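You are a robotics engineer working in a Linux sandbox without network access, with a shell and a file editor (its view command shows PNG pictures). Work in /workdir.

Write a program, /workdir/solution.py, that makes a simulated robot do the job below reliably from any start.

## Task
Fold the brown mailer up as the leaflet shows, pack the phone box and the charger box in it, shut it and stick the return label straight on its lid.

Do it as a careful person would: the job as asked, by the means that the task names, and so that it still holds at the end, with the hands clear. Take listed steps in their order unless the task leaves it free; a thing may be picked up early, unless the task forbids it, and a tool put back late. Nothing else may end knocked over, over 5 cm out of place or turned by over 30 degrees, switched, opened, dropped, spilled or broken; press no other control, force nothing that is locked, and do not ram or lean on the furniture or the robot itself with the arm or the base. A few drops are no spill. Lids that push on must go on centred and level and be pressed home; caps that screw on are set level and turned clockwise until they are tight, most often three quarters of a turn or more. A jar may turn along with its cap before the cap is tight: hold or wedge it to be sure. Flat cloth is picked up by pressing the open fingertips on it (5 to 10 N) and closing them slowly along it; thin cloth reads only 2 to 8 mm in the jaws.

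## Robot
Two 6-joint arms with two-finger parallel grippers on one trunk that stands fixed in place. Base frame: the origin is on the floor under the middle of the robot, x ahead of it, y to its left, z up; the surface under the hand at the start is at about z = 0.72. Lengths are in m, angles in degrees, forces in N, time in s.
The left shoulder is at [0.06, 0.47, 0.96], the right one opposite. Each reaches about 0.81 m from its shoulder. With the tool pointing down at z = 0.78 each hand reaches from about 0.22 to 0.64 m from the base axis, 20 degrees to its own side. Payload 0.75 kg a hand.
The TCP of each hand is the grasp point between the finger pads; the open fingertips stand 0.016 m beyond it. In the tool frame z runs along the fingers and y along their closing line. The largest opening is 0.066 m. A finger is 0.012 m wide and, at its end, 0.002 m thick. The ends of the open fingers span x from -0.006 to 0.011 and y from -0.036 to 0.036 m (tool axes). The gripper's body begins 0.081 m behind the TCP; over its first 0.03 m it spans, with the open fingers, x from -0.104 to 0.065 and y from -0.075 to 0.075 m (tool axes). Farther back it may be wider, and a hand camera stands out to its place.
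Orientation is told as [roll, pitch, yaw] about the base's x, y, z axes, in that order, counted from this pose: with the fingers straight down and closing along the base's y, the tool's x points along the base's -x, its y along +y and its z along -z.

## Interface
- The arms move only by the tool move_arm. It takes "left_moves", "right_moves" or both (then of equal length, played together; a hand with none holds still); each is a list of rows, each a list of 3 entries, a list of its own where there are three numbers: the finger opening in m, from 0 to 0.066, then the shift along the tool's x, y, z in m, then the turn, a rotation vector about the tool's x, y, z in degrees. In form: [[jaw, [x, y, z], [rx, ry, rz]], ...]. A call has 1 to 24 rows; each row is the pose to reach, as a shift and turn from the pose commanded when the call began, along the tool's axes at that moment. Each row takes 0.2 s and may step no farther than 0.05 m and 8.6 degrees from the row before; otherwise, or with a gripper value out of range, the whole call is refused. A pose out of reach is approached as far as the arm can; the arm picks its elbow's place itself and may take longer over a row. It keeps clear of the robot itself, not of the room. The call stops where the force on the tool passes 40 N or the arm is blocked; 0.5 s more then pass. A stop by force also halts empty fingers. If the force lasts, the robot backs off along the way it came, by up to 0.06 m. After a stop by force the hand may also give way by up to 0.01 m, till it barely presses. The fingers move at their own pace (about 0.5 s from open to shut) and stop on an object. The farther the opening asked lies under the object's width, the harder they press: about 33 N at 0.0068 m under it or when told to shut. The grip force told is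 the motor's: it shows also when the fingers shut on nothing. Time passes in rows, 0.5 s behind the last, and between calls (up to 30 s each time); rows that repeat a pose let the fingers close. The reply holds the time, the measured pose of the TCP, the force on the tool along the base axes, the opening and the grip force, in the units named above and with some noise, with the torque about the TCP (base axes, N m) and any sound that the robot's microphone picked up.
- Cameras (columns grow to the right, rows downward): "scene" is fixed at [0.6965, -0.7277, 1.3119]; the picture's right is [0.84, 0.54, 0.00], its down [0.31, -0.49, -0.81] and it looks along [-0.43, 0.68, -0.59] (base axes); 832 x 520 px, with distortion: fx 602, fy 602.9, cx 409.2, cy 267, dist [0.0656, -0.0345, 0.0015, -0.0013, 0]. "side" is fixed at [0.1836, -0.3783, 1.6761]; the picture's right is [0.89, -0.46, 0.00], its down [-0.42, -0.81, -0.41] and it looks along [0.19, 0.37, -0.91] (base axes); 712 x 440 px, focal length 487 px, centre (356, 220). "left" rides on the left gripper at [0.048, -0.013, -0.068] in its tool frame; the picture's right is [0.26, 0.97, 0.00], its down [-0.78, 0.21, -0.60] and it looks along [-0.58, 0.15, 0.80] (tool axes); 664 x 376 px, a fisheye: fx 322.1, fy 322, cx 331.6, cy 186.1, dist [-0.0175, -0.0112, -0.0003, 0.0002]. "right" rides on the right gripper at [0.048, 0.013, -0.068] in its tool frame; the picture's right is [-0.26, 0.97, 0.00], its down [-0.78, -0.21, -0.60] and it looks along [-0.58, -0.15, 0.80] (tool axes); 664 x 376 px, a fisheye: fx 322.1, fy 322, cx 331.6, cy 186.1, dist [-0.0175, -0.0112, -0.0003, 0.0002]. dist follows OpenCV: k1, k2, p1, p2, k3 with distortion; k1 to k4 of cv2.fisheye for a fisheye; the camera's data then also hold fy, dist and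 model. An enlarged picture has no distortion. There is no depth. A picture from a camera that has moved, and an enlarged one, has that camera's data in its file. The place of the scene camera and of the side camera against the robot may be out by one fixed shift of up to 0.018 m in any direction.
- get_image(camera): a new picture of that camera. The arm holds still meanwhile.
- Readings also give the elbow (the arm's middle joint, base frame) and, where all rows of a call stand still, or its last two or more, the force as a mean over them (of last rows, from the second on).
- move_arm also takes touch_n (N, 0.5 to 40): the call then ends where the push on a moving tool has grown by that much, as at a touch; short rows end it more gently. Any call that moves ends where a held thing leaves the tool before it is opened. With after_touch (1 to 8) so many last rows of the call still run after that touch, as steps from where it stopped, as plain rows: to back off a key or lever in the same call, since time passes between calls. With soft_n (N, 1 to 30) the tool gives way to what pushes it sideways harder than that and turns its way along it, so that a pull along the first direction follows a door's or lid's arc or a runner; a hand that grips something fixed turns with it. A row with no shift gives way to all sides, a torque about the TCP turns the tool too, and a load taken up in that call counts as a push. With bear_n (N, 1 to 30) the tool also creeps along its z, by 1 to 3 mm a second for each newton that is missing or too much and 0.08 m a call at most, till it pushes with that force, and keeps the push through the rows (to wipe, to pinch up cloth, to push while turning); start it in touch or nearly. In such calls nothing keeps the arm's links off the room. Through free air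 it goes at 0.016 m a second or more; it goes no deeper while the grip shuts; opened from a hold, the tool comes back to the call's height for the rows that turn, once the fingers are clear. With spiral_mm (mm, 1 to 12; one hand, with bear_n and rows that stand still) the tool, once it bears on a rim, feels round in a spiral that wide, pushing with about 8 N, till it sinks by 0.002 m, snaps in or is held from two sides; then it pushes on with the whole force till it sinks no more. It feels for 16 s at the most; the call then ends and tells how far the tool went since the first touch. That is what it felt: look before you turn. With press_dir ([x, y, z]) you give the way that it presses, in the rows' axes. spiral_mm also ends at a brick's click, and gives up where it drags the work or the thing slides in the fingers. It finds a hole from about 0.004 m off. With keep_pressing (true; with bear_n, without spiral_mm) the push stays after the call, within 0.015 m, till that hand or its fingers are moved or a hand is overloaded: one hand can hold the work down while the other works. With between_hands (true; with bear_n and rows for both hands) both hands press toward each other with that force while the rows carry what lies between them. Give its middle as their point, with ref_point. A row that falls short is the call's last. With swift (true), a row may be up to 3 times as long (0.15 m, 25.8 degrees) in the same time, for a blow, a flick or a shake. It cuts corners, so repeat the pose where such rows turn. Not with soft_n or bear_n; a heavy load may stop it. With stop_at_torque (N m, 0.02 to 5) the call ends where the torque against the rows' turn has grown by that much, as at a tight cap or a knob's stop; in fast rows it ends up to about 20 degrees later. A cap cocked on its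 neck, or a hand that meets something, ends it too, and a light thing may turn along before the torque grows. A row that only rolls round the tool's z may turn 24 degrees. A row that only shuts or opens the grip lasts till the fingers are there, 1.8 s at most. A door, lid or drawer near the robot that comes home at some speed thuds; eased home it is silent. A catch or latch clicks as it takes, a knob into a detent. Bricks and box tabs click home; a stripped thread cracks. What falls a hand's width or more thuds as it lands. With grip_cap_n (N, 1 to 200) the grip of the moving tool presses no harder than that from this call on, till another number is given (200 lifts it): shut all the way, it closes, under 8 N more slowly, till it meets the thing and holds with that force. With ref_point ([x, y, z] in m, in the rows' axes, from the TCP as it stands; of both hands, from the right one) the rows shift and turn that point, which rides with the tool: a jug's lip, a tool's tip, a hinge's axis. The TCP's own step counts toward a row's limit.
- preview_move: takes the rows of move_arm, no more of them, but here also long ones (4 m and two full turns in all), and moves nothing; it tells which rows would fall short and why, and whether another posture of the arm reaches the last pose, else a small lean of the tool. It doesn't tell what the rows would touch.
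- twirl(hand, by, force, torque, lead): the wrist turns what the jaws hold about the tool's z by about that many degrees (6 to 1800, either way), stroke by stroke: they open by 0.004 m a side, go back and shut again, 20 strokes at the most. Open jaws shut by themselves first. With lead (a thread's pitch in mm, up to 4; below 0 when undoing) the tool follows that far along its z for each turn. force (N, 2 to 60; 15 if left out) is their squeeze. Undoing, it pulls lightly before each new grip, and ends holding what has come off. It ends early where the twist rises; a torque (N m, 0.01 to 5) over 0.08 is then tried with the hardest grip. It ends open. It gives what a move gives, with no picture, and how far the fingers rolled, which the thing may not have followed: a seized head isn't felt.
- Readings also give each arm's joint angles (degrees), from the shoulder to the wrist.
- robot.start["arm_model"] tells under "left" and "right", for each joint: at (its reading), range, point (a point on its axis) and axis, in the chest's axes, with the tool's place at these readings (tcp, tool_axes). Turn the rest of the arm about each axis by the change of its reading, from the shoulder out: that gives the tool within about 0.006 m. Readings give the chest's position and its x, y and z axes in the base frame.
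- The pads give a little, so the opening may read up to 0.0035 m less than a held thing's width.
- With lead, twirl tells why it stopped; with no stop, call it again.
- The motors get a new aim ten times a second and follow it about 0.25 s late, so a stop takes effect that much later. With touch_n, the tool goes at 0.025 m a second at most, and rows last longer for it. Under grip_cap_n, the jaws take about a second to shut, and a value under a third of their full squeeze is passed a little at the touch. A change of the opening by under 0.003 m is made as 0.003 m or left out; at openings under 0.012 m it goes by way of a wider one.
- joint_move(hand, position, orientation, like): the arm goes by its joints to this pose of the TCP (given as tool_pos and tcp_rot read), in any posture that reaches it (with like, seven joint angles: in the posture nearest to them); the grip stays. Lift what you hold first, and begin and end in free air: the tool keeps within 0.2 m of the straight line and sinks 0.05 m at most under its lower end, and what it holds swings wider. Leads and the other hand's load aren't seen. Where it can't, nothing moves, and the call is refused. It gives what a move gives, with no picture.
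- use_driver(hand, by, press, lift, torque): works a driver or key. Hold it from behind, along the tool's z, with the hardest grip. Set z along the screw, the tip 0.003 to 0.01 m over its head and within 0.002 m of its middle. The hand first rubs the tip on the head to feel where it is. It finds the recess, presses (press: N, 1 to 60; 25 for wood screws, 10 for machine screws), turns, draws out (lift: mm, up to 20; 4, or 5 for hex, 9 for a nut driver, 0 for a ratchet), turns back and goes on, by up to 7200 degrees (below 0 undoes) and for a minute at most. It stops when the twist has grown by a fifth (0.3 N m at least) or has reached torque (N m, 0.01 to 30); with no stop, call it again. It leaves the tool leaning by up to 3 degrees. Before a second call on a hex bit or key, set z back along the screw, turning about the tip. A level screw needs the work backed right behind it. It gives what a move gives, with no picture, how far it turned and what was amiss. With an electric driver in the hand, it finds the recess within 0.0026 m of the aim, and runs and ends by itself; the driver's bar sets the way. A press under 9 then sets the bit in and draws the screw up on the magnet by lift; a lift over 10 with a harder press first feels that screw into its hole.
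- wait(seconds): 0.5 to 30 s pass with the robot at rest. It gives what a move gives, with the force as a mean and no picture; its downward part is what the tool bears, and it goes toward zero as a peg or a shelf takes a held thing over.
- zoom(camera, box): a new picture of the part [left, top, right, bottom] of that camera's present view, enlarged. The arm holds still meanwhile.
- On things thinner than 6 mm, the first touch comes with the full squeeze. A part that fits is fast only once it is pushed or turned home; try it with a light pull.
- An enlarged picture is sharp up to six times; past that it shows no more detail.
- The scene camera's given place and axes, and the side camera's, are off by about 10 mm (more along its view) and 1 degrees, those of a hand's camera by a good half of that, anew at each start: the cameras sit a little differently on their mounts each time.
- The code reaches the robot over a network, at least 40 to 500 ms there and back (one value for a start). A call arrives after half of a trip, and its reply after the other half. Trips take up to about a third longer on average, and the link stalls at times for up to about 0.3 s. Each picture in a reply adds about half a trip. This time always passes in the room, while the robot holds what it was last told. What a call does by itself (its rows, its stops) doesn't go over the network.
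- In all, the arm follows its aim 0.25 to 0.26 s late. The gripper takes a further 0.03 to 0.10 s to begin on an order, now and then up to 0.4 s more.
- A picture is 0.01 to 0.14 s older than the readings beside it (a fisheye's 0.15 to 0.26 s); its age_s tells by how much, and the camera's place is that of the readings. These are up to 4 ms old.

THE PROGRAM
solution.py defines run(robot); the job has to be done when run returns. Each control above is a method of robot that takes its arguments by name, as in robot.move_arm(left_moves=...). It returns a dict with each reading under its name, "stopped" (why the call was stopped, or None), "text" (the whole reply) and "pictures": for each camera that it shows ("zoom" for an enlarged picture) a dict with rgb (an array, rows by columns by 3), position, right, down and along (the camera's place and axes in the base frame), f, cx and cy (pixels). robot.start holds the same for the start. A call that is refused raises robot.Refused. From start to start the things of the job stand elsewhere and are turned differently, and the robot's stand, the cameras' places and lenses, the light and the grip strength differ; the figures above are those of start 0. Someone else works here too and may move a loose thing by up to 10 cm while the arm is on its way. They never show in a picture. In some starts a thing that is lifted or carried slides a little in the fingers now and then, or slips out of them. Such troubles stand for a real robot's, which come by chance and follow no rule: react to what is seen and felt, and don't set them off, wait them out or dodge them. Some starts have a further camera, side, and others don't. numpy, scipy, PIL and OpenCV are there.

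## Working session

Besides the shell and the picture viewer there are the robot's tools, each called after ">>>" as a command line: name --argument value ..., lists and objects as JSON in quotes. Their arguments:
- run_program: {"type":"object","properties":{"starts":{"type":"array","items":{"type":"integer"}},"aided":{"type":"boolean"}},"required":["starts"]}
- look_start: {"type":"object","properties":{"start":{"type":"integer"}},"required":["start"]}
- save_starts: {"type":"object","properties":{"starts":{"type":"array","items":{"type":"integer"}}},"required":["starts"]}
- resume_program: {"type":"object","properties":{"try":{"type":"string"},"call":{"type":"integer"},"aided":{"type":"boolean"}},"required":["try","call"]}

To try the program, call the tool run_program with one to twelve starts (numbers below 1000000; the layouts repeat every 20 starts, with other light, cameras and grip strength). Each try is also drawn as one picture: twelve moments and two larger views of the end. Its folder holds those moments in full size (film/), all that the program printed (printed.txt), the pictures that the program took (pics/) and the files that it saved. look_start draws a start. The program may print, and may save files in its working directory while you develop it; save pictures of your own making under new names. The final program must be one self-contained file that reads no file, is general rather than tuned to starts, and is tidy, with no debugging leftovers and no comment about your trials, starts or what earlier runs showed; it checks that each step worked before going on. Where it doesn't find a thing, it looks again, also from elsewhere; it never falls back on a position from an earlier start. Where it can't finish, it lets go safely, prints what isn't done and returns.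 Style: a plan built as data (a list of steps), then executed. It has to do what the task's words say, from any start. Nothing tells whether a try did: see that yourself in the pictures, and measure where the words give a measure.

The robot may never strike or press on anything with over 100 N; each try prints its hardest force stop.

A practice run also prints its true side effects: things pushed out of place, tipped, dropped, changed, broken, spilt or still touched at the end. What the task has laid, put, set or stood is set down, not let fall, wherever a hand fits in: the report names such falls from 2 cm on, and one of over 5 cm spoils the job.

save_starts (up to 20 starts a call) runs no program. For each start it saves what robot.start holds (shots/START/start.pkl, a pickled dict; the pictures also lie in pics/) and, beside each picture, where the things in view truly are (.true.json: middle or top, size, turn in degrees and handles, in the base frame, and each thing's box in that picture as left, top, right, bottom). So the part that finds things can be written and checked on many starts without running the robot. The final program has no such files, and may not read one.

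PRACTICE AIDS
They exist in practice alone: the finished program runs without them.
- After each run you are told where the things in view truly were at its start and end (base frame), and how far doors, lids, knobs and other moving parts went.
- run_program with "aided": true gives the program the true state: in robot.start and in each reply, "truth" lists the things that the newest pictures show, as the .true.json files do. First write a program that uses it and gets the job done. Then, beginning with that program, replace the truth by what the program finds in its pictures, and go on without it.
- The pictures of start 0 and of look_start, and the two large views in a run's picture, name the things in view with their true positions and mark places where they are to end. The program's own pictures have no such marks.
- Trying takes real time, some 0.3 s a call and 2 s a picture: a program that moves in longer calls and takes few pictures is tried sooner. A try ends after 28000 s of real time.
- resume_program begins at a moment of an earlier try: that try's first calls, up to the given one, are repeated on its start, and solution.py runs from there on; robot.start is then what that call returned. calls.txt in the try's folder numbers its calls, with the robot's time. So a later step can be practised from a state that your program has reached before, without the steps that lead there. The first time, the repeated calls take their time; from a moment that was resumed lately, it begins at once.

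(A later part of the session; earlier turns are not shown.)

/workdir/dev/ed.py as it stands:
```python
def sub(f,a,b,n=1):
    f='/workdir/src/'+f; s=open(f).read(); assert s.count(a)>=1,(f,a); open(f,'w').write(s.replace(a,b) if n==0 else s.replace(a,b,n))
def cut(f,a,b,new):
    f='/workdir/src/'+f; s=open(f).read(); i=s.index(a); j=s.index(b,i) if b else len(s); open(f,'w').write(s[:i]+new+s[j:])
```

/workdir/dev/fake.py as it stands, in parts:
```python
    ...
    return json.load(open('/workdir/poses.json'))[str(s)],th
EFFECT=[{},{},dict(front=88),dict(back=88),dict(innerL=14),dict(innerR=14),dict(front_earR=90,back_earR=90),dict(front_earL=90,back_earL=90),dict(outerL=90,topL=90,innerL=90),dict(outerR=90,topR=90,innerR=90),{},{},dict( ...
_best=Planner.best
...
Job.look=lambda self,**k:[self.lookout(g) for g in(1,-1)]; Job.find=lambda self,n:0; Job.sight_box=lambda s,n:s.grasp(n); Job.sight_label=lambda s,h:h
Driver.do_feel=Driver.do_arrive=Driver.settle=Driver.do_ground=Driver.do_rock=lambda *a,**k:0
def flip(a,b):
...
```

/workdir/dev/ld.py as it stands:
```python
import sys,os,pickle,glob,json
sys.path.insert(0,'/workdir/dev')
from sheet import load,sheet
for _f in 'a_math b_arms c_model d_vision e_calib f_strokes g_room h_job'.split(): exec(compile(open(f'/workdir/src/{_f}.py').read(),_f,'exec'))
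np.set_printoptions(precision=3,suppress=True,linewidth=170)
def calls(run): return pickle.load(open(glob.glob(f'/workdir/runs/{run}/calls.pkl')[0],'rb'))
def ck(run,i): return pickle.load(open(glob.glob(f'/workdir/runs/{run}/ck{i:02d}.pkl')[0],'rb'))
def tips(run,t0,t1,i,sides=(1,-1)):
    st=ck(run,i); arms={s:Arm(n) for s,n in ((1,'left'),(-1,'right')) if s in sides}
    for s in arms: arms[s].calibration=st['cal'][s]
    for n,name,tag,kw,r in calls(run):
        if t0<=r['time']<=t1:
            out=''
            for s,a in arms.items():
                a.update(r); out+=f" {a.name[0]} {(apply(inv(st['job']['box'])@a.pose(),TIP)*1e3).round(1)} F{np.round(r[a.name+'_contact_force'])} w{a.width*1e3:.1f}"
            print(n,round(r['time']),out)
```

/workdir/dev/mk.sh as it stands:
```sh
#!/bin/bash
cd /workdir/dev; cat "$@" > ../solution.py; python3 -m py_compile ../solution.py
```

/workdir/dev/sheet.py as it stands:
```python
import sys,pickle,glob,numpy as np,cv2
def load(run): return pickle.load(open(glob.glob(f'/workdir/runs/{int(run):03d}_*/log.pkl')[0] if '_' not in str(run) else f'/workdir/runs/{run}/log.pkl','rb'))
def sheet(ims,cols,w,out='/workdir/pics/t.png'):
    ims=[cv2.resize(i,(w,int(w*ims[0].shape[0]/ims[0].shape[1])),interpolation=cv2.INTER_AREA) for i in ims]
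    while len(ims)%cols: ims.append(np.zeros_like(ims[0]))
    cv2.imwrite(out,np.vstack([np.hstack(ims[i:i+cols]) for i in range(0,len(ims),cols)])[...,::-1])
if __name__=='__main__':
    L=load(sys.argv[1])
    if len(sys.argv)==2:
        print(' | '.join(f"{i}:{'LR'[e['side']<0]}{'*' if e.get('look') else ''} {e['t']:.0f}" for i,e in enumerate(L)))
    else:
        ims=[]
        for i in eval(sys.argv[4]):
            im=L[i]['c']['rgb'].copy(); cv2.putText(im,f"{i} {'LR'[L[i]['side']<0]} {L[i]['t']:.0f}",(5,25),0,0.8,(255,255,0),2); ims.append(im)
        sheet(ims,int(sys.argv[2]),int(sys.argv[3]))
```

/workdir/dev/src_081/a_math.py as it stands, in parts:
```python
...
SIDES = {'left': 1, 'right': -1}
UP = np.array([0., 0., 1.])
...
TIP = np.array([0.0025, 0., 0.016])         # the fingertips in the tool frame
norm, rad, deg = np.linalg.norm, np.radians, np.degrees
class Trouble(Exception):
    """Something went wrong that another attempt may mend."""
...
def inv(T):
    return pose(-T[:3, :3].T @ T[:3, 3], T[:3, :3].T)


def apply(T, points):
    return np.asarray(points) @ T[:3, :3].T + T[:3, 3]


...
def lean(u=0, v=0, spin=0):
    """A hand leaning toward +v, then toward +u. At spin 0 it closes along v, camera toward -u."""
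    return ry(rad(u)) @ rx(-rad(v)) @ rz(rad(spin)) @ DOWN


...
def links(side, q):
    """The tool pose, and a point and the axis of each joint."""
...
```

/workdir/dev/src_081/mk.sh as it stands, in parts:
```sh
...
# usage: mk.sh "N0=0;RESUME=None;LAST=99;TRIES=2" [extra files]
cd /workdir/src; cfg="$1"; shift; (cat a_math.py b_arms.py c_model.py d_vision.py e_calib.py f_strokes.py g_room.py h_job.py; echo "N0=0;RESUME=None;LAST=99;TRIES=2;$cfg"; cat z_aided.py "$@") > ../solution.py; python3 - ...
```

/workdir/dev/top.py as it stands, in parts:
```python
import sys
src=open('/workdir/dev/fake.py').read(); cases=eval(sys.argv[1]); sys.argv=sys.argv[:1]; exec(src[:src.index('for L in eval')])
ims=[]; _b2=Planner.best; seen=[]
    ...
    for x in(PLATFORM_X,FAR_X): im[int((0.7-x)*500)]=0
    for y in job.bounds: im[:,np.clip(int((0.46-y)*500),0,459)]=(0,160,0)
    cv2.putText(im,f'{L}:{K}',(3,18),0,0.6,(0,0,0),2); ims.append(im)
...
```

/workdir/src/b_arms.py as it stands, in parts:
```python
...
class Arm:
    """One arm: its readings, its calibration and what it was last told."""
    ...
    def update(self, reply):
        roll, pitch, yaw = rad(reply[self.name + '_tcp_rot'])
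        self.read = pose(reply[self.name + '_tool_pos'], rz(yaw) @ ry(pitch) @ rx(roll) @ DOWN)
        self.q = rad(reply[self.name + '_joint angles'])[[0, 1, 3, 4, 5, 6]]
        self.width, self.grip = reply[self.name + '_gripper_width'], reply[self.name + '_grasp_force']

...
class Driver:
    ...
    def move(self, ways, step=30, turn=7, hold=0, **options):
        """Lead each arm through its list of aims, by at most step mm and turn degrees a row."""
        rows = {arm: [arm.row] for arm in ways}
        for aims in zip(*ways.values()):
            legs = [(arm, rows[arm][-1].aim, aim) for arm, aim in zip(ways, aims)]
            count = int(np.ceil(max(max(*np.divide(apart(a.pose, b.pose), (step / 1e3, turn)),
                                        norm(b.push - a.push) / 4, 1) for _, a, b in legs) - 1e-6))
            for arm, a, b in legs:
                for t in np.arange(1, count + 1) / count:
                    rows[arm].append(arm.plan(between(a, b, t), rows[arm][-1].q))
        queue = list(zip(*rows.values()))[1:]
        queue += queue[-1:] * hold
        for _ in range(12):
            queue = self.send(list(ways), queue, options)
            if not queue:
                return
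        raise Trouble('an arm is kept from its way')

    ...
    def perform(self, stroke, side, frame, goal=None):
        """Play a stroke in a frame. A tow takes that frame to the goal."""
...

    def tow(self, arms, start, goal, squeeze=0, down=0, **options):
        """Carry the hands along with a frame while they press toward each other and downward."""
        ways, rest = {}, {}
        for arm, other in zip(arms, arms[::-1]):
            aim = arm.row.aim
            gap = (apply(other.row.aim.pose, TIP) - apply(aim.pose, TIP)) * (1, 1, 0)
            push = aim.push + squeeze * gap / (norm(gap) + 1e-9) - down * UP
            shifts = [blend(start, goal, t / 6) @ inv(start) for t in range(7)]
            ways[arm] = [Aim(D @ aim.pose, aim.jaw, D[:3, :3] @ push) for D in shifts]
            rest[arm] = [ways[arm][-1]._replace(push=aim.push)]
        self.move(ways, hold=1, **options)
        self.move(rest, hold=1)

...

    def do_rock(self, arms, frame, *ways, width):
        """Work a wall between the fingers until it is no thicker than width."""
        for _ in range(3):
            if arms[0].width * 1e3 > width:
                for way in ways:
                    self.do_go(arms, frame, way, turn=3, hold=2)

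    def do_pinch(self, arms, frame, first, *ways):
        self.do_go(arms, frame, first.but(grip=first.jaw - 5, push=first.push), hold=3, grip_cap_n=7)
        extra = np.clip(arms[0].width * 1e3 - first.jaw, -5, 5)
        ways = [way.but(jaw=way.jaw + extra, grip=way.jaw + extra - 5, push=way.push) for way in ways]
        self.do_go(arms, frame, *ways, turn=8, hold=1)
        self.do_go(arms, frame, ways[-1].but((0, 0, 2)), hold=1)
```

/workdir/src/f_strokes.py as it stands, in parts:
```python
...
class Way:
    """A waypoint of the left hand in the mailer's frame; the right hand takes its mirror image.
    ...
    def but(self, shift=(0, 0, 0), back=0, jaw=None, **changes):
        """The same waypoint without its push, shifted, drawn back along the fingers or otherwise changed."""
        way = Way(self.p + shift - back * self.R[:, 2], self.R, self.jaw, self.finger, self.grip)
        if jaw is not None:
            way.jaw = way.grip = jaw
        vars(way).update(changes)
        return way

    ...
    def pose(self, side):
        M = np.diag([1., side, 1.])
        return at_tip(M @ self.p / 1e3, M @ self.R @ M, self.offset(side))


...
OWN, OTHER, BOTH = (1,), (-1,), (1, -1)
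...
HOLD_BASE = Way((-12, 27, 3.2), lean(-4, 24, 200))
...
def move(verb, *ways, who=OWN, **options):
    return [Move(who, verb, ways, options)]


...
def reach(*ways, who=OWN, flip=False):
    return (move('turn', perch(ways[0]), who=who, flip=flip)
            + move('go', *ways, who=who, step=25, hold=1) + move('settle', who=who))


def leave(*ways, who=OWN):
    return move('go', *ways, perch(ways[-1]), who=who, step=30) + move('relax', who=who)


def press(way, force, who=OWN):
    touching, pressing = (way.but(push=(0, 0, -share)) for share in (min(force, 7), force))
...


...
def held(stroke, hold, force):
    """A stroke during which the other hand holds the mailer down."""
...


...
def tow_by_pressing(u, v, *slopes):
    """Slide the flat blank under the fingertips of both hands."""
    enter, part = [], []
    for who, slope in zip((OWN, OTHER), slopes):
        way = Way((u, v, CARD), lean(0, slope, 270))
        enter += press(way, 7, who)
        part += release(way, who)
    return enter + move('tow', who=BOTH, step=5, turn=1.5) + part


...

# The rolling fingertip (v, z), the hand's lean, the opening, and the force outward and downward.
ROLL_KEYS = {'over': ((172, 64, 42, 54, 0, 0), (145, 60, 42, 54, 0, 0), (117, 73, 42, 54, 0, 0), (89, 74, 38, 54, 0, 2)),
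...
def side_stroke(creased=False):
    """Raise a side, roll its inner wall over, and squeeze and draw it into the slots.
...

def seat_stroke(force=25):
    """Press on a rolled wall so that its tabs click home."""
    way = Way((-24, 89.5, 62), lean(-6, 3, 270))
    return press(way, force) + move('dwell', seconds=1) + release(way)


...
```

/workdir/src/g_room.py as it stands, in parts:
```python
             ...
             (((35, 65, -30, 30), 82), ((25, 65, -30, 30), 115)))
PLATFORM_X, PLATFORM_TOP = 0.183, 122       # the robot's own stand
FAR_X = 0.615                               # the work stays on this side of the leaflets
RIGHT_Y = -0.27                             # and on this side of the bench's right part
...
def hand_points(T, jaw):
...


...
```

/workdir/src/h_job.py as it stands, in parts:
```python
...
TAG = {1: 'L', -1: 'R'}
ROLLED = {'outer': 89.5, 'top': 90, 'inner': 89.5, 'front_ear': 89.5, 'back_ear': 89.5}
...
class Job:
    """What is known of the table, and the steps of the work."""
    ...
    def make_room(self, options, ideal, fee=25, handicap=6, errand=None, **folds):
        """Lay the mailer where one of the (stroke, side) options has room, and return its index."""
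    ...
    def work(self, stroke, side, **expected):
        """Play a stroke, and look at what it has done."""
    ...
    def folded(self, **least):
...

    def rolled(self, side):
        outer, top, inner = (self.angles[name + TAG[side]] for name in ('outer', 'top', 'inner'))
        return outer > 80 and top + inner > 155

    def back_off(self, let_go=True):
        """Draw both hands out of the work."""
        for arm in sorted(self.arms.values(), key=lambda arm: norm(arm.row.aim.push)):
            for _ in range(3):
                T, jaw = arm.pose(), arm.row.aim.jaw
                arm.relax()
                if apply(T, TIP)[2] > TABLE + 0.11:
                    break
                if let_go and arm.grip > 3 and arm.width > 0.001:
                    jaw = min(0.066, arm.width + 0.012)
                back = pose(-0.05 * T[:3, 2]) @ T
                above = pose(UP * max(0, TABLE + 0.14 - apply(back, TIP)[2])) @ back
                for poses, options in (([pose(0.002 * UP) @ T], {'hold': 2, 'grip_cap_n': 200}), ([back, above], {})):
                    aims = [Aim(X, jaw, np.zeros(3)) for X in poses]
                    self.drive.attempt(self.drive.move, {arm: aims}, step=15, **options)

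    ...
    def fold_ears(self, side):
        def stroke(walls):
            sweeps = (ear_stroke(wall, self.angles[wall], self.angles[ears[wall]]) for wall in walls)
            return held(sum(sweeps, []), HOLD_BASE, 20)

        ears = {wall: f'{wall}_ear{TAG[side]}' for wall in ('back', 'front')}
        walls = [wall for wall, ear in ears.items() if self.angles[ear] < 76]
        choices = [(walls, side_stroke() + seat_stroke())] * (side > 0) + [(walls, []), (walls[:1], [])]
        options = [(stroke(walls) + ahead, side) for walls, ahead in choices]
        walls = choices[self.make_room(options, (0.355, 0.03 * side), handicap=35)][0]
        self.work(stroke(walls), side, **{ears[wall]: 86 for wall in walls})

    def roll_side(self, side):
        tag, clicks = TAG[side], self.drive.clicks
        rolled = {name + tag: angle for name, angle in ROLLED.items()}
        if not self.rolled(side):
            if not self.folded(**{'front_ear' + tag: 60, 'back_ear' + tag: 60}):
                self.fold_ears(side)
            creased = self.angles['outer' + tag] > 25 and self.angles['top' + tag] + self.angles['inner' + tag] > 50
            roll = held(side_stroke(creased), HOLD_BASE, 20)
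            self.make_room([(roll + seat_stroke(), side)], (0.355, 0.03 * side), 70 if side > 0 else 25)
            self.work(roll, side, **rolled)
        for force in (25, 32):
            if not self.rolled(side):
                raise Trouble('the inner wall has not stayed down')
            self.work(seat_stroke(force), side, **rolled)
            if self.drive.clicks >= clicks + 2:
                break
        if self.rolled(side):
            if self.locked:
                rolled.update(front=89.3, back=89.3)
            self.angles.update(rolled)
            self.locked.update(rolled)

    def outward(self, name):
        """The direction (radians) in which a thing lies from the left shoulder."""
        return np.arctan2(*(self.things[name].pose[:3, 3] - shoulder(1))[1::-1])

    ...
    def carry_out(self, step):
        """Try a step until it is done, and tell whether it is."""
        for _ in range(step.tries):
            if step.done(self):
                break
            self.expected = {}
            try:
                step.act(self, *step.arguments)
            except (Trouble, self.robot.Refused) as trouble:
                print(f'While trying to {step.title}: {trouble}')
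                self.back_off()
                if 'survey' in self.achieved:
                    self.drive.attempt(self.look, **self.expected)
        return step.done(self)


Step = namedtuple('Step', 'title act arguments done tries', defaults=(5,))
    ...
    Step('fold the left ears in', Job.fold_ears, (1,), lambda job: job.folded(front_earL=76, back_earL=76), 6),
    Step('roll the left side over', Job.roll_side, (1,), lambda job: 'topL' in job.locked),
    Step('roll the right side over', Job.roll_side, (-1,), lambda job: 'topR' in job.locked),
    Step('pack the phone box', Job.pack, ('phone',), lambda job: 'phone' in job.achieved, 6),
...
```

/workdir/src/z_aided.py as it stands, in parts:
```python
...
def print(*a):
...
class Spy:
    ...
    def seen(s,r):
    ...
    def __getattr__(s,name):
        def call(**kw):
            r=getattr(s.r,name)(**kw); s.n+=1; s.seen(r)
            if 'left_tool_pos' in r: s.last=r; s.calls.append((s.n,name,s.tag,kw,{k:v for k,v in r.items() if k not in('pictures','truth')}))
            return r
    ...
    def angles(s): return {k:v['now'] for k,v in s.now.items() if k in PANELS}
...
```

```bash
cd /workdir; sed -i 's/for y in job.bounds:/for y in job.bounds[:2]:/' dev/top.py; python3 dev/top.py "[(13,9),(3,9),(2,9)]"; python3 dev/fake.py "[13,3]" 20 9
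```

```text
13 cpu 11  3:T0[33 o0 325,50,-12 g8 m6F l10] 5:T0[22 o0 365,70,-12 g19 m7P l8] 6:T0!58Sc(-170,-0)T0[26 o0 380,140,4 g22 m58P l8] 7:[29 o0 380,140,4 g33 m38P l4] 8:[29 o0 380,140,4 g45 m48P l4] 9:T0[47 o0 445,20,24 g18 m0F l3] | tows 6
 3 cpu 11  2:T2!28Sc(-60,20)T2 3:[23 o0 330,40,-4 g12 m4F l10] 6:T0[45 o0 380,160,8 g22 m47F l3] 9:[49 o0 355,30,-8 g8 m2P l10] | tows 5
```

View /workdir/pics/t.png

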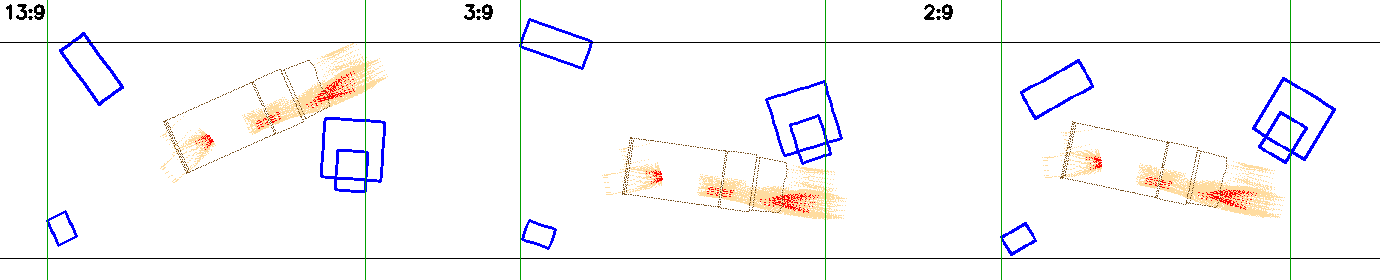

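```bash
cd /workdir; cat > dev/body.py <<'E'
exec(open('/workdir/dev/ld.py').read())
import matplotlib
E
cat > dev/body.py <<'E'
exec(open('/workdir/dev/ld.py').read())
for f in sorted(glob.glob('/workdir/runs/0[78][0-9]*/calls.pkl')):
    last=-99
    for c in pickle.load(open(f,'rb')):
        if len(c)!=5: break
        n,name,tag,kw,r=c
        for h,d,a in re.findall(r"(\w+) hand out of reach.*?robot's body; short by ([\d.]+) m and ([\d.]+)",r['text']):
            if r['time']-last<3: last=r['time']; continue
            last=r['time']; arm=Arm(h); arm.update(r); T=arm.read; P=hand_points(T,arm.width*1e3); low=P[P[:,2]<0.85]
            k=low[:,0].argmin() if len(low) else 0; loc=(apply(inv(T),low[k])*1e3).round() if len(low) else None
            w=links(arm.side,arm.q)[1]
            print(f.split('/')[3],tag[:18],h[0],d,a,'lowest x',low[k].round(3) if len(low) else '',loc,'wrist',w[3].round(3),'w',round(arm.width*1e3))
E
python3 dev/body.py
```

```text
070_start4 roll the left side r 0.008 1.0 lowest x [0.18  0.07  0.848] [-110.   22. -117.] wrist [0.284 0.018 0.925] w 0
074_start17 raise the front wa l 0.021 0.0 lowest x [0.151 0.08  0.849] [ 65.  30. -91.] wrist [0.211 0.063 0.964] w 66
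074_start17 raise the front wa l 0.011 0.0 lowest x [0.172 0.046 0.843] [ 65. -30. -91.] wrist [0.231 0.079 0.954] w 66
074_start17 raise the front wa l 0.01 0.0 lowest x [0.174 0.049 0.849] [ 65. -30. -99.] wrist [0.235 0.082 0.952] w 66
074_start17 raise the front wa l 0.006 1.0 lowest x [0.175 0.053 0.84 ] [ 65. -30. -99.] wrist [0.237 0.084 0.943] w 66
074_start6 fold the right ear r 0.004 1.0 lowest x [ 0.185 -0.167  0.828] [ 20.  73. -99.] wrist [ 0.248 -0.194  0.934] w 0
074_start6 fold the right ear l 0.006 1.0 lowest x [0.188 0.08  0.85 ] [-110.  -22. -132.] wrist [0.297 0.084 0.922] w 0
074_start6 fold the right ear r 0.011 0.0 lowest x [ 0.177 -0.214  0.825] [ 20.  73. -79.] wrist [ 0.272 -0.279  0.909] w 3
074_start9 fold the right ear r 0.008 1.0 lowest x [ 0.182 -0.16   0.807] [ 20.  73. -79.] wrist [ 0.259 -0.235  0.902] w 3
075_start17 raise the back wal l 0.009 0.0 lowest x [0.158 0.332 0.846] [-5. 30.  8.] wrist [0.174 0.356 1.053] w 50
076_start5 fold the left ears l 0.017 1.0 lowest x [0.173 0.226 0.837] [ 20. -73. -79.] wrist [0.267 0.285 0.927] w 3
076_start5 fold the left ears l 0.005 0.0 lowest x [0.178 0.177 0.84 ] [-20. -73. -79.] wrist [0.273 0.263 0.902] w 4
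076_start5 stick the label on r 0.014 1.0 lowest x [ 0.171 -0.052  0.846] [ -32.  -32. -135.] wrist [ 0.136 -0.018  0.909] w 10
076_start5 stick the label on r 0.016 2.0 lowest x [ 0.171 -0.053  0.846] [ -32.  -32. -135.] wrist [ 0.135 -0.02   0.908] w 66
081_start17 stick the label on r 0.01 0.0 lowest x [ 0.196 -0.435  0.849] [  32.  -32. -135.] wrist [ 0.184 -0.49   0.905] w 28
081_start18 fold the left ears l 0.003 0.0 lowest x [0.177 0.164 0.813] [ 20. -73. -79.] wrist [0.264 0.235 0.901] w 3
084_start10 fold the left ears l 0.003 0.0 lowest x [0.18  0.282 0.805] [ 20. -73. -79.] wrist [0.264 0.348 0.899] w 4
084_start10 roll the left side l 0.006 1.0 lowest x [0.177 0.373 0.814] [-110.  -22.  -94.] wrist [0.293 0.439 0.893] w 50
084_start17 raise the front wa l 0.004 1.0 lowest x [0.176 0.049 0.842] [ 65. -30. -99.] wrist [0.237 0.08  0.945] w 66
084_start17 raise the front wa l 0.004 2.0 lowest x [0.177 0.048 0.832] [ 65. -30. -99.] wrist [0.237 0.078 0.935] w 58
084_start17 fold the left ears l 0.023 0.0 lowest x [0.177 0.235 0.844] [ -5. -73. -79.] wrist [0.273 0.31  0.916] w 3
084_start18 raise the front wa l 0.003 4.0 lowest x [ 0.179 -0.031  0.825] [ 65. -30. -99.] wrist [ 0.24  -0.041  0.932] w 58
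084_start18 fold the left ears l 0.005 0.0 lowest x [0.18  0.224 0.814] [ 20. -73. -79.] wrist [0.271 0.289 0.901] w 4
```

```bash
cd /workdir; cat > dev/tows.py <<'E'
exec(open('/workdir/dev/ld.py').read())
for run in sys.argv[1:]:
    L=load(run); C=calls(run); arms={s:Arm(n) for n,s in SIDES.items()}
    for s in arms: arms[s].calibration=[x for x in L if x['side']==s][-1]['cal']
    looks=[e for e in L if e.get('look')]
    for i,(n,name,tag,kw,r) in enumerate(C):
        both=lambda k:'left_moves' in k and 'right_moves' in k
        if tag.startswith('raise the front') and both(kw) and len(kw['left_moves'])>5 and not both(C[i-1][3]):
            j=i
            while both(C[j+1][3]): j+=1
            b0=[e for e in looks if e['t']<r['time']][-1]['box']; b1=[e for e in looks if e['t']>r['time']][0]['box']; out=''
            for s,a in arms.items():
                a.update(C[i-1][4]); p0=apply(a.pose(),TIP); a.update(C[j][4]); p1=apply(a.pose(),TIP); F=[np.round(C[k][4][a.name+'_contact_force']).astype(int) for k in(i-1,i,j)]
                out+=f' | went {((p1-p0)*1e3).round().astype(int)} slip {((apply(inv(b1),p1)-apply(inv(b0),p0))[:2]*1e3).round().astype(int)} F{F[0]}{F[1]}{F[2]}'
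            print(run[4:],int(r['time']),out)
E
python3 dev/tows.py 084_start{17,18,1,3,13,10}
```

```text
start17 121  | went [ 89 -19   0] slip [ 24 -30] F[ 0  1 10][-14  11  17][-12  10  17] | went [-35 -53   0] slip [-50 -19] F[-3 -2 11][7 4 3][6 3 4]
start17 161  | went [ 48 -24   0] slip [ 25 -29] F[-2  3 14][-8  6 13][-9  7 14] | went [-70 -28   0] slip [-56 -10] F[-2 -1  9][5 3 2][5 2 2]
start17 205  | went [12 -2  0] slip [-2 -3] F[1 0 9][-9  4 12][-8  5 12] | went [-14  -8   0] slip [-2 -5] F[-2 -1  8][6 3 2][6 2 3]
start17 272  | went [ 1 -1  0] slip [-2  1] F[2 0 9][-8  5 13][-8  5 12] | went [-2 -1  0] slip [2 1] F[-3 -4 10][6 2 3][6 3 3]
start18 117  | went [28 38  0] slip [3 1] F[-1  2  6][ 0 -3  5][-1 -4  5] | went [ 2 30  0] slip [ 3 -6] F[0 1 5][-2 -9 13][-1 -9 13]
start18 162  | went [3 0 0] slip [-2 -2] F[ 2 -3  4][-9  6 12][-8  6 11] | went [1 0 0] slip [ 1 -3] F[-3  0  9][ 2 -3 10][ 2 -2  9]
start18 239  | went [0 0 0] slip [-2 -1] F[1 0 7][-7  4 11][-7  4 10] | went [-9  5  0] slip [-6  3] F[1 0 5][5 0 3][5 0 2]
start1 121  | went [118 -24   0] slip [ 1 -2] F[ 0  2 12][-8  6 14][-5  3 15] | went [-20 -42   1] slip [ 0 -1] F[-2 -2 14][6 2 4][5 1 6]
start3 183  | went [ 98 -15   0] slip [1 0] F[ 1 -1 -1][-10   5  16][-6  1 16] | went [ -3 -33   0] slip [-1  1] F[ 2  3 11][4 4 5][5 5 3]
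start13 138  | went [ 85 -77  -1] slip [-2  2] F[ 1  0 -2][-8  8 18][-7  7 15] | went [ 46 -72   1] slip [-4  0] F[-1 -1 10][0 5 6][2 7 3]
start10 117  | went [13 -7  0] slip [-2  0] F[1 0 5][-6  7 13][-7  6 13] | went [ 44 -20   0] slip [-1  1] F[-2 -4  8][-8 -4 12][-8 -4 11]
```

```bash
cd /workdir/src; python3 - <<'E'
import sys; sys.path.insert(0,'/workdir/dev')
from ed import *
cut('f_strokes.py',"# The rolling fingertip","def seat_stroke",'''def lift_stroke():
    """Slide a finger under a flat side and raise it."""
    R = lean(8, 45, 180)
    under = [Way((-28, v, z), R, 50, -1) for v, z in ((232, 4.5), (226, 2.5), (206, 4))]
    lift = [Way((-28, 98 + r * np.cos(rad(a)), r * np.sin(rad(a))), R, 50, -1)
            for a, r in ((15, 105), (35, 103), (55, 102), (75, 100), (95, 97), (108, 93))]
    return (reach(under[0].but((0, 0, 60)), under[0], flip=True) + move('go', *under[1:], step=5)
            + move('go', *lift, step=15, hold=1) + move('go', *lift[-2:2:-1], step=20) + leave(lift[3].but(back=50)))


# The rolling fingertip (v, z), the hand's lean, the opening, and the force outward and downward.
ROLL_KEYS = {'over': ((190, 78, 38, 16, 0, 0), (168, 68, 38, 16, 0, 0), (143, 67, 38, 16, 0, 0),
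                      (117, 74, 38, 32, 0, 0), (88, 75, 38, 54, 0, 2)),
             'crease': ((81, 67, 30, 50, 0, 6), (81, 58, 22, 44, 0, 10)),
             'ease': ((80, 63, 22, 44, 0, 1), (71, 60, 22, 44, 0, 1), (68, 53, 20, 42, 0, 3)),
             'again': ((138, 95, 42, 66, 0, 0), (88, 88, 45, 66, 0, 0), (66, 85, 45, 66, 0, 0), (53, 77, 40, 62, 0, 0),
                       (57, 61, 30, 50, 0, 2), (62, 50, 20, 42, 0, 3)),
             'down': ((67, 45, 15, 38, 0, 4), (67, 34, 10, 32, 0, 5), (71, 23, 3, 30, 1, 2), (80, 21, -2, 26, 3, -4))}


def roll_stroke(creased=False):
    """Push a raised side upright, roll its inner wall over, and squeeze and draw it into the slots.

    If the inner wall hangs inward already, it is the outer finger that pushes the side upright.
    """
    def squeeze(slope, z, force, grip=0):
        return Way((-28, 90, z), lean(9, slope, 180), 8.4, 1, grip=grip, push=(0, 0, -force))

    def draw(grip):
        return (move('go', squeeze(-2, 18, grip - 1), hold=3, grip_cap_n=grip)
                + move('go', squeeze(-2, 18, 2), squeeze(-2, 18, 0, 14), hold=2))

    over, crease, ease, again, down = ([Way((-28, v, z), lean(9, slope, 180), jaw, 1, push=(0, out, -force))
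                                        for v, z, slope, jaw, out, force in keys] for keys in ROLL_KEYS.values())
    if creased:
        stroke = reach(again[0].but((0, 0, 45)), again[0], flip=True) + move('go', *again[1:], step=7, turn=4, hold=1)
    else:
        stroke = (reach(over[0].but((0, 10, 45)), *over[:2], flip=True) + move('go', *over[2:], step=10, hold=1)
                  + move('go', crease[0], step=5, hold=1) + move('go', crease[1], step=5, hold=1)
                  + move('dwell', seconds=10) + move('go', *ease, step=5, hold=1))
    rocking = sum((move('go', squeeze(*key), turn=3, hold=2)
                   for key in ((-2, 24, -2, 24), (-2, 25, -3), (7, 25, -3), (1, 24, -2))), [])
    stroke += (move('go', *down, step=6, hold=1) + move('go', squeeze(1, 23, -4), step=4, hold=3)
               + 3 * move('if', test=lambda drive, arm: arm.width > 0.0096, then=rocking) + draw(13))
    for grip in (19, 25):
        anew = move('go', squeeze(-2, 29, 0, 14), hold=1) + move('go', squeeze(-2, 29, 0), hold=5, grip_cap_n=grip)
        stroke += move('if', test=lambda drive, arm: not drive.clicks, then=anew + draw(grip))
    free = Way((-28, 78, 19), lean(9, 0, 180), 36, 1)
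    return (stroke + move('go', free, step=4, hold=2, grip_cap_n=200)
            + leave(free.but((0, 0, 75)), free.but((0, 40, 100), R=over[0].R)))


''')
cut('b_arms.py',"    def do_rock","    def do_pinch",'''    def do_if(self, arms, frame, test, then):
        if test(self, arms[0]):
            self.perform(then, arms[0].side, frame)

''')
sub('b_arms.py',"        for _ in range(12):\n            queue = self.send","        for _ in range(len(queue) + 4):\n            queue = self.send")
sub('b_arms.py','''squeeze=0, down=0, **options):
        """Carry the hands along with a frame while they press toward each other and downward."""''','''squeeze=0, **options):
        """Carry the hands along with a frame while they press toward each other."""''')
sub('b_arms.py'," / (norm(gap) + 1e-9) - down * UP"," / (norm(gap) + 1e-9)")
sub('f_strokes.py',"enter += press(way, 7, who)","enter += press(way, 13, who)")
sub('f_strokes.py',"move('tow', who=BOTH, step=5, turn=1.5) + part","move('tow', who=BOTH, step=5, turn=1.5) + move('settle', who=BOTH) + part")
sub('g_room.py',"0.183, 122","0.186, 134"); sub('g_room.py',"FAR_X = 0.615","FAR_X = 0.625")
cut('h_job.py',"    def rolled(self, side):","    def back_off",'')
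cut('h_job.py',"    def roll_side","    def outward",'''    def lift_side(self, side):
        options = [(held(lift_stroke() + ahead, HOLD_BASE, 20), side) for ahead in (roll_stroke(), [])]
        self.make_room(options, (0.355, 0.03 * side), 50 if side > 0 else 25, 35)
        self.work(options[1][0], side, **{'outer' + TAG[side]: 48})

    def roll_side(self, side):
        def upright():
            return self.drive.clicks or self.folded(**{outer: 80}) and self.angles[top] + self.angles[inner] > 155

        rolled = {name + TAG[side]: angle for name, angle in ROLLED.items()}
        outer, top, inner, *ears = rolled
        if not upright():
            if not self.folded(**{outer: 25}):
                if not self.folded(**dict.fromkeys(ears, 60)):
                    self.fold_ears(side)
                self.lift_side(side)
            roll = held(roll_stroke(self.angles[top] + self.angles[inner] > 75), HOLD_BASE, 20)
            self.make_room([(roll + seat_stroke(), side)], (0.355, 0.03 * side), 50)
            self.work(roll, side, **rolled)
        for force in (25, 32):
            if not upright():
                raise Trouble('the inner wall has not stayed down')
            self.work(seat_stroke(force), side, **rolled)
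            if self.drive.clicks:
                break
        if upright():
            if self.locked:
                rolled.update(front=89.3, back=89.3)
            self.angles.update(rolled)
            self.locked.update(rolled)

''')
sub('h_job.py',"choices = [(walls, side_stroke() + seat_stroke())] * (side > 0)","choices = [(walls, lift_stroke() + roll_stroke())] * (side > 0)")
sub('h_job.py',"""    Step('roll the left side over',""","""    Step('lift the left side', Job.lift_side, (1,), lambda job: job.folded(outerL=25)),
    Step('roll the left side over',""")
sub('h_job.py',"""    Step('roll the right side over',""","""    Step('lift the right side', Job.lift_side, (-1,), lambda job: job.folded(outerR=25)),
    Step('roll the right side over',""")
sub('h_job.py',"""and tell whether it is.\"\"\"
""","""and tell whether it is.\"\"\"
        self.drive.clicks = 0
""")
sub('z_aided.py',"            r=getattr(s.r,name)(**kw); s.n+=1; s.seen(r)","""            s.n+=1
            try: r=getattr(s.r,name)(**kw)
            except s.Refused as e: print('   refused',name,str(e)[:200]); raise
            s.seen(r)""")
s=open('/workdir/dev/fake.py').read()
s=s.replace("dict(outerL=90,topL=90,innerL=90),dict(outerR=90,topR=90,innerR=90),","dict(outerL=48),dict(outerL=90,topL=90,innerL=90),dict(outerR=48),dict(outerR=90,topR=90,innerR=90),").replace("Driver.do_rock","Driver.do_if")
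open('/workdir/dev/fake.py','w').write(s)
E
cd ..; ./dev/fk.sh 35 11
```

```text
 0 cpu 9  | tows 5
 1 cpu 13  3:T0!112Sc(-120,-0)T0 | tows 6
 2 cpu 15  3:T0Sp(20,30)T0[80 o0 325,-10,0 g2 m14P l-0] | tows 6
 3 cpu 16  2:T2!28 6:T0[44 o0 405,170,4 g22 m47F l4] 10:T0[41 o0 350,110,-4 g12 m15P l7] | tows 5
 4 cpu 9  | tows 6
 5 cpu 9  | tows 5
 6 cpu 10  6:T0[44 o1 330,-30,-12 g2 m8P l18] | tows 4
 7 cpu 11  | tows 4
 8 cpu 9  3:[81 o0 330,10,-12 g4 m9P l-0]Sc(-160,-0)T0 | tows 3
 9 cpu 12  | tows 4
10 cpu 9  | tows 5
11 cpu 9  | tows 3
12 cpu 9  | tows 5
13 cpu 13  3:T0[36 o0 330,50,-16 g8 m5P l9] 6:T0!58Sc(-170,-0)T0 | tows 6
14 cpu 11  3:T1[43 o0 330,60,8 g2 m9P l16] | tows 7
15 cpu 8  | tows 4
16 cpu 9  | tows 3
17 cpu 9  3:T0!44Sc(-150,-0)T0[44 o1 320,30,-4 g2 m5P l9] | tows 7
18 cpu 11  3:T0!71Sc(-110,-0)T0[86 o2 320,-30,-8 g2 m-1P l13] | tows 6
19 cpu 9  3:T0Sp(70,-0)T0 | tows 7
```

```bash
cd /workdir; ls; ls src dev; wc -l src/*.py; cat src/mk.sh
```

```text
__pycache__
dev
geo.py
pics
poses.json
rect.py
runs
shots
solution.py
src
start0
tab.py
top.py
trace.txt
dev:
a1.py
a2.py
a3.py
a4.py
a5.py
a6.py
a7.py
a8.py
base.py
body.py
cal6.pkl
calib.py
calls.py
chk.py
d_vision_old.py
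dbg.py
dry.py
e1.py
e2.py
e3.py
e4.py
e5.py
e6.py
e7.py
e8.py
e9.py
ed.py
exp.py
fake.py
fk.sh
fr.py
h_job_old.py
hh.py
hh2.py
lay.py
ld.py
lee.py
mk.sh
mkset.py
ml.py
model.py
outl.py
ov.py
p1.py
p2.py
p3.py
p4.py
p5.py
paths.py
q1.py
q2.py
rolls.py
rolls2.py
set
sheet.py
src_076
src_081
steps.py
top.py
tows.py
util.py
v1.py
v2.py
v2.sh
v3.py
v4.py
v5.py
v6.py
x_hold.py
x_reroll.py
z_aided_old.py

src:
a_math.py
b_arms.py
c_model.py
d_vision.py
e_calib.py
f_strokes.py
g_room.py
h_job.py
mk.sh
z_aided.py
   191 src/a_math.py
   315 src/b_arms.py
    62 src/c_model.py
   326 src/d_vision.py
    37 src/e_calib.py
   447 src/f_strokes.py
   222 src/g_room.py
   484 src/h_job.py
   127 src/z_aided.py
  2211 total
#!/bin/bash
# usage: mk.sh "N0=0;RESUME=None;LAST=99;TRIES=2" [extra files]
cd /workdir/src; cfg="$1"; shift; (cat a_math.py b_arms.py c_model.py d_vision.py e_calib.py f_strokes.py g_room.py h_job.py; echo "N0=0;RESUME=None;LAST=99;TRIES=2;$cfg"; cat z_aided.py "$@") > ../solution.py; python3 -m py_compile ../solution.py
```

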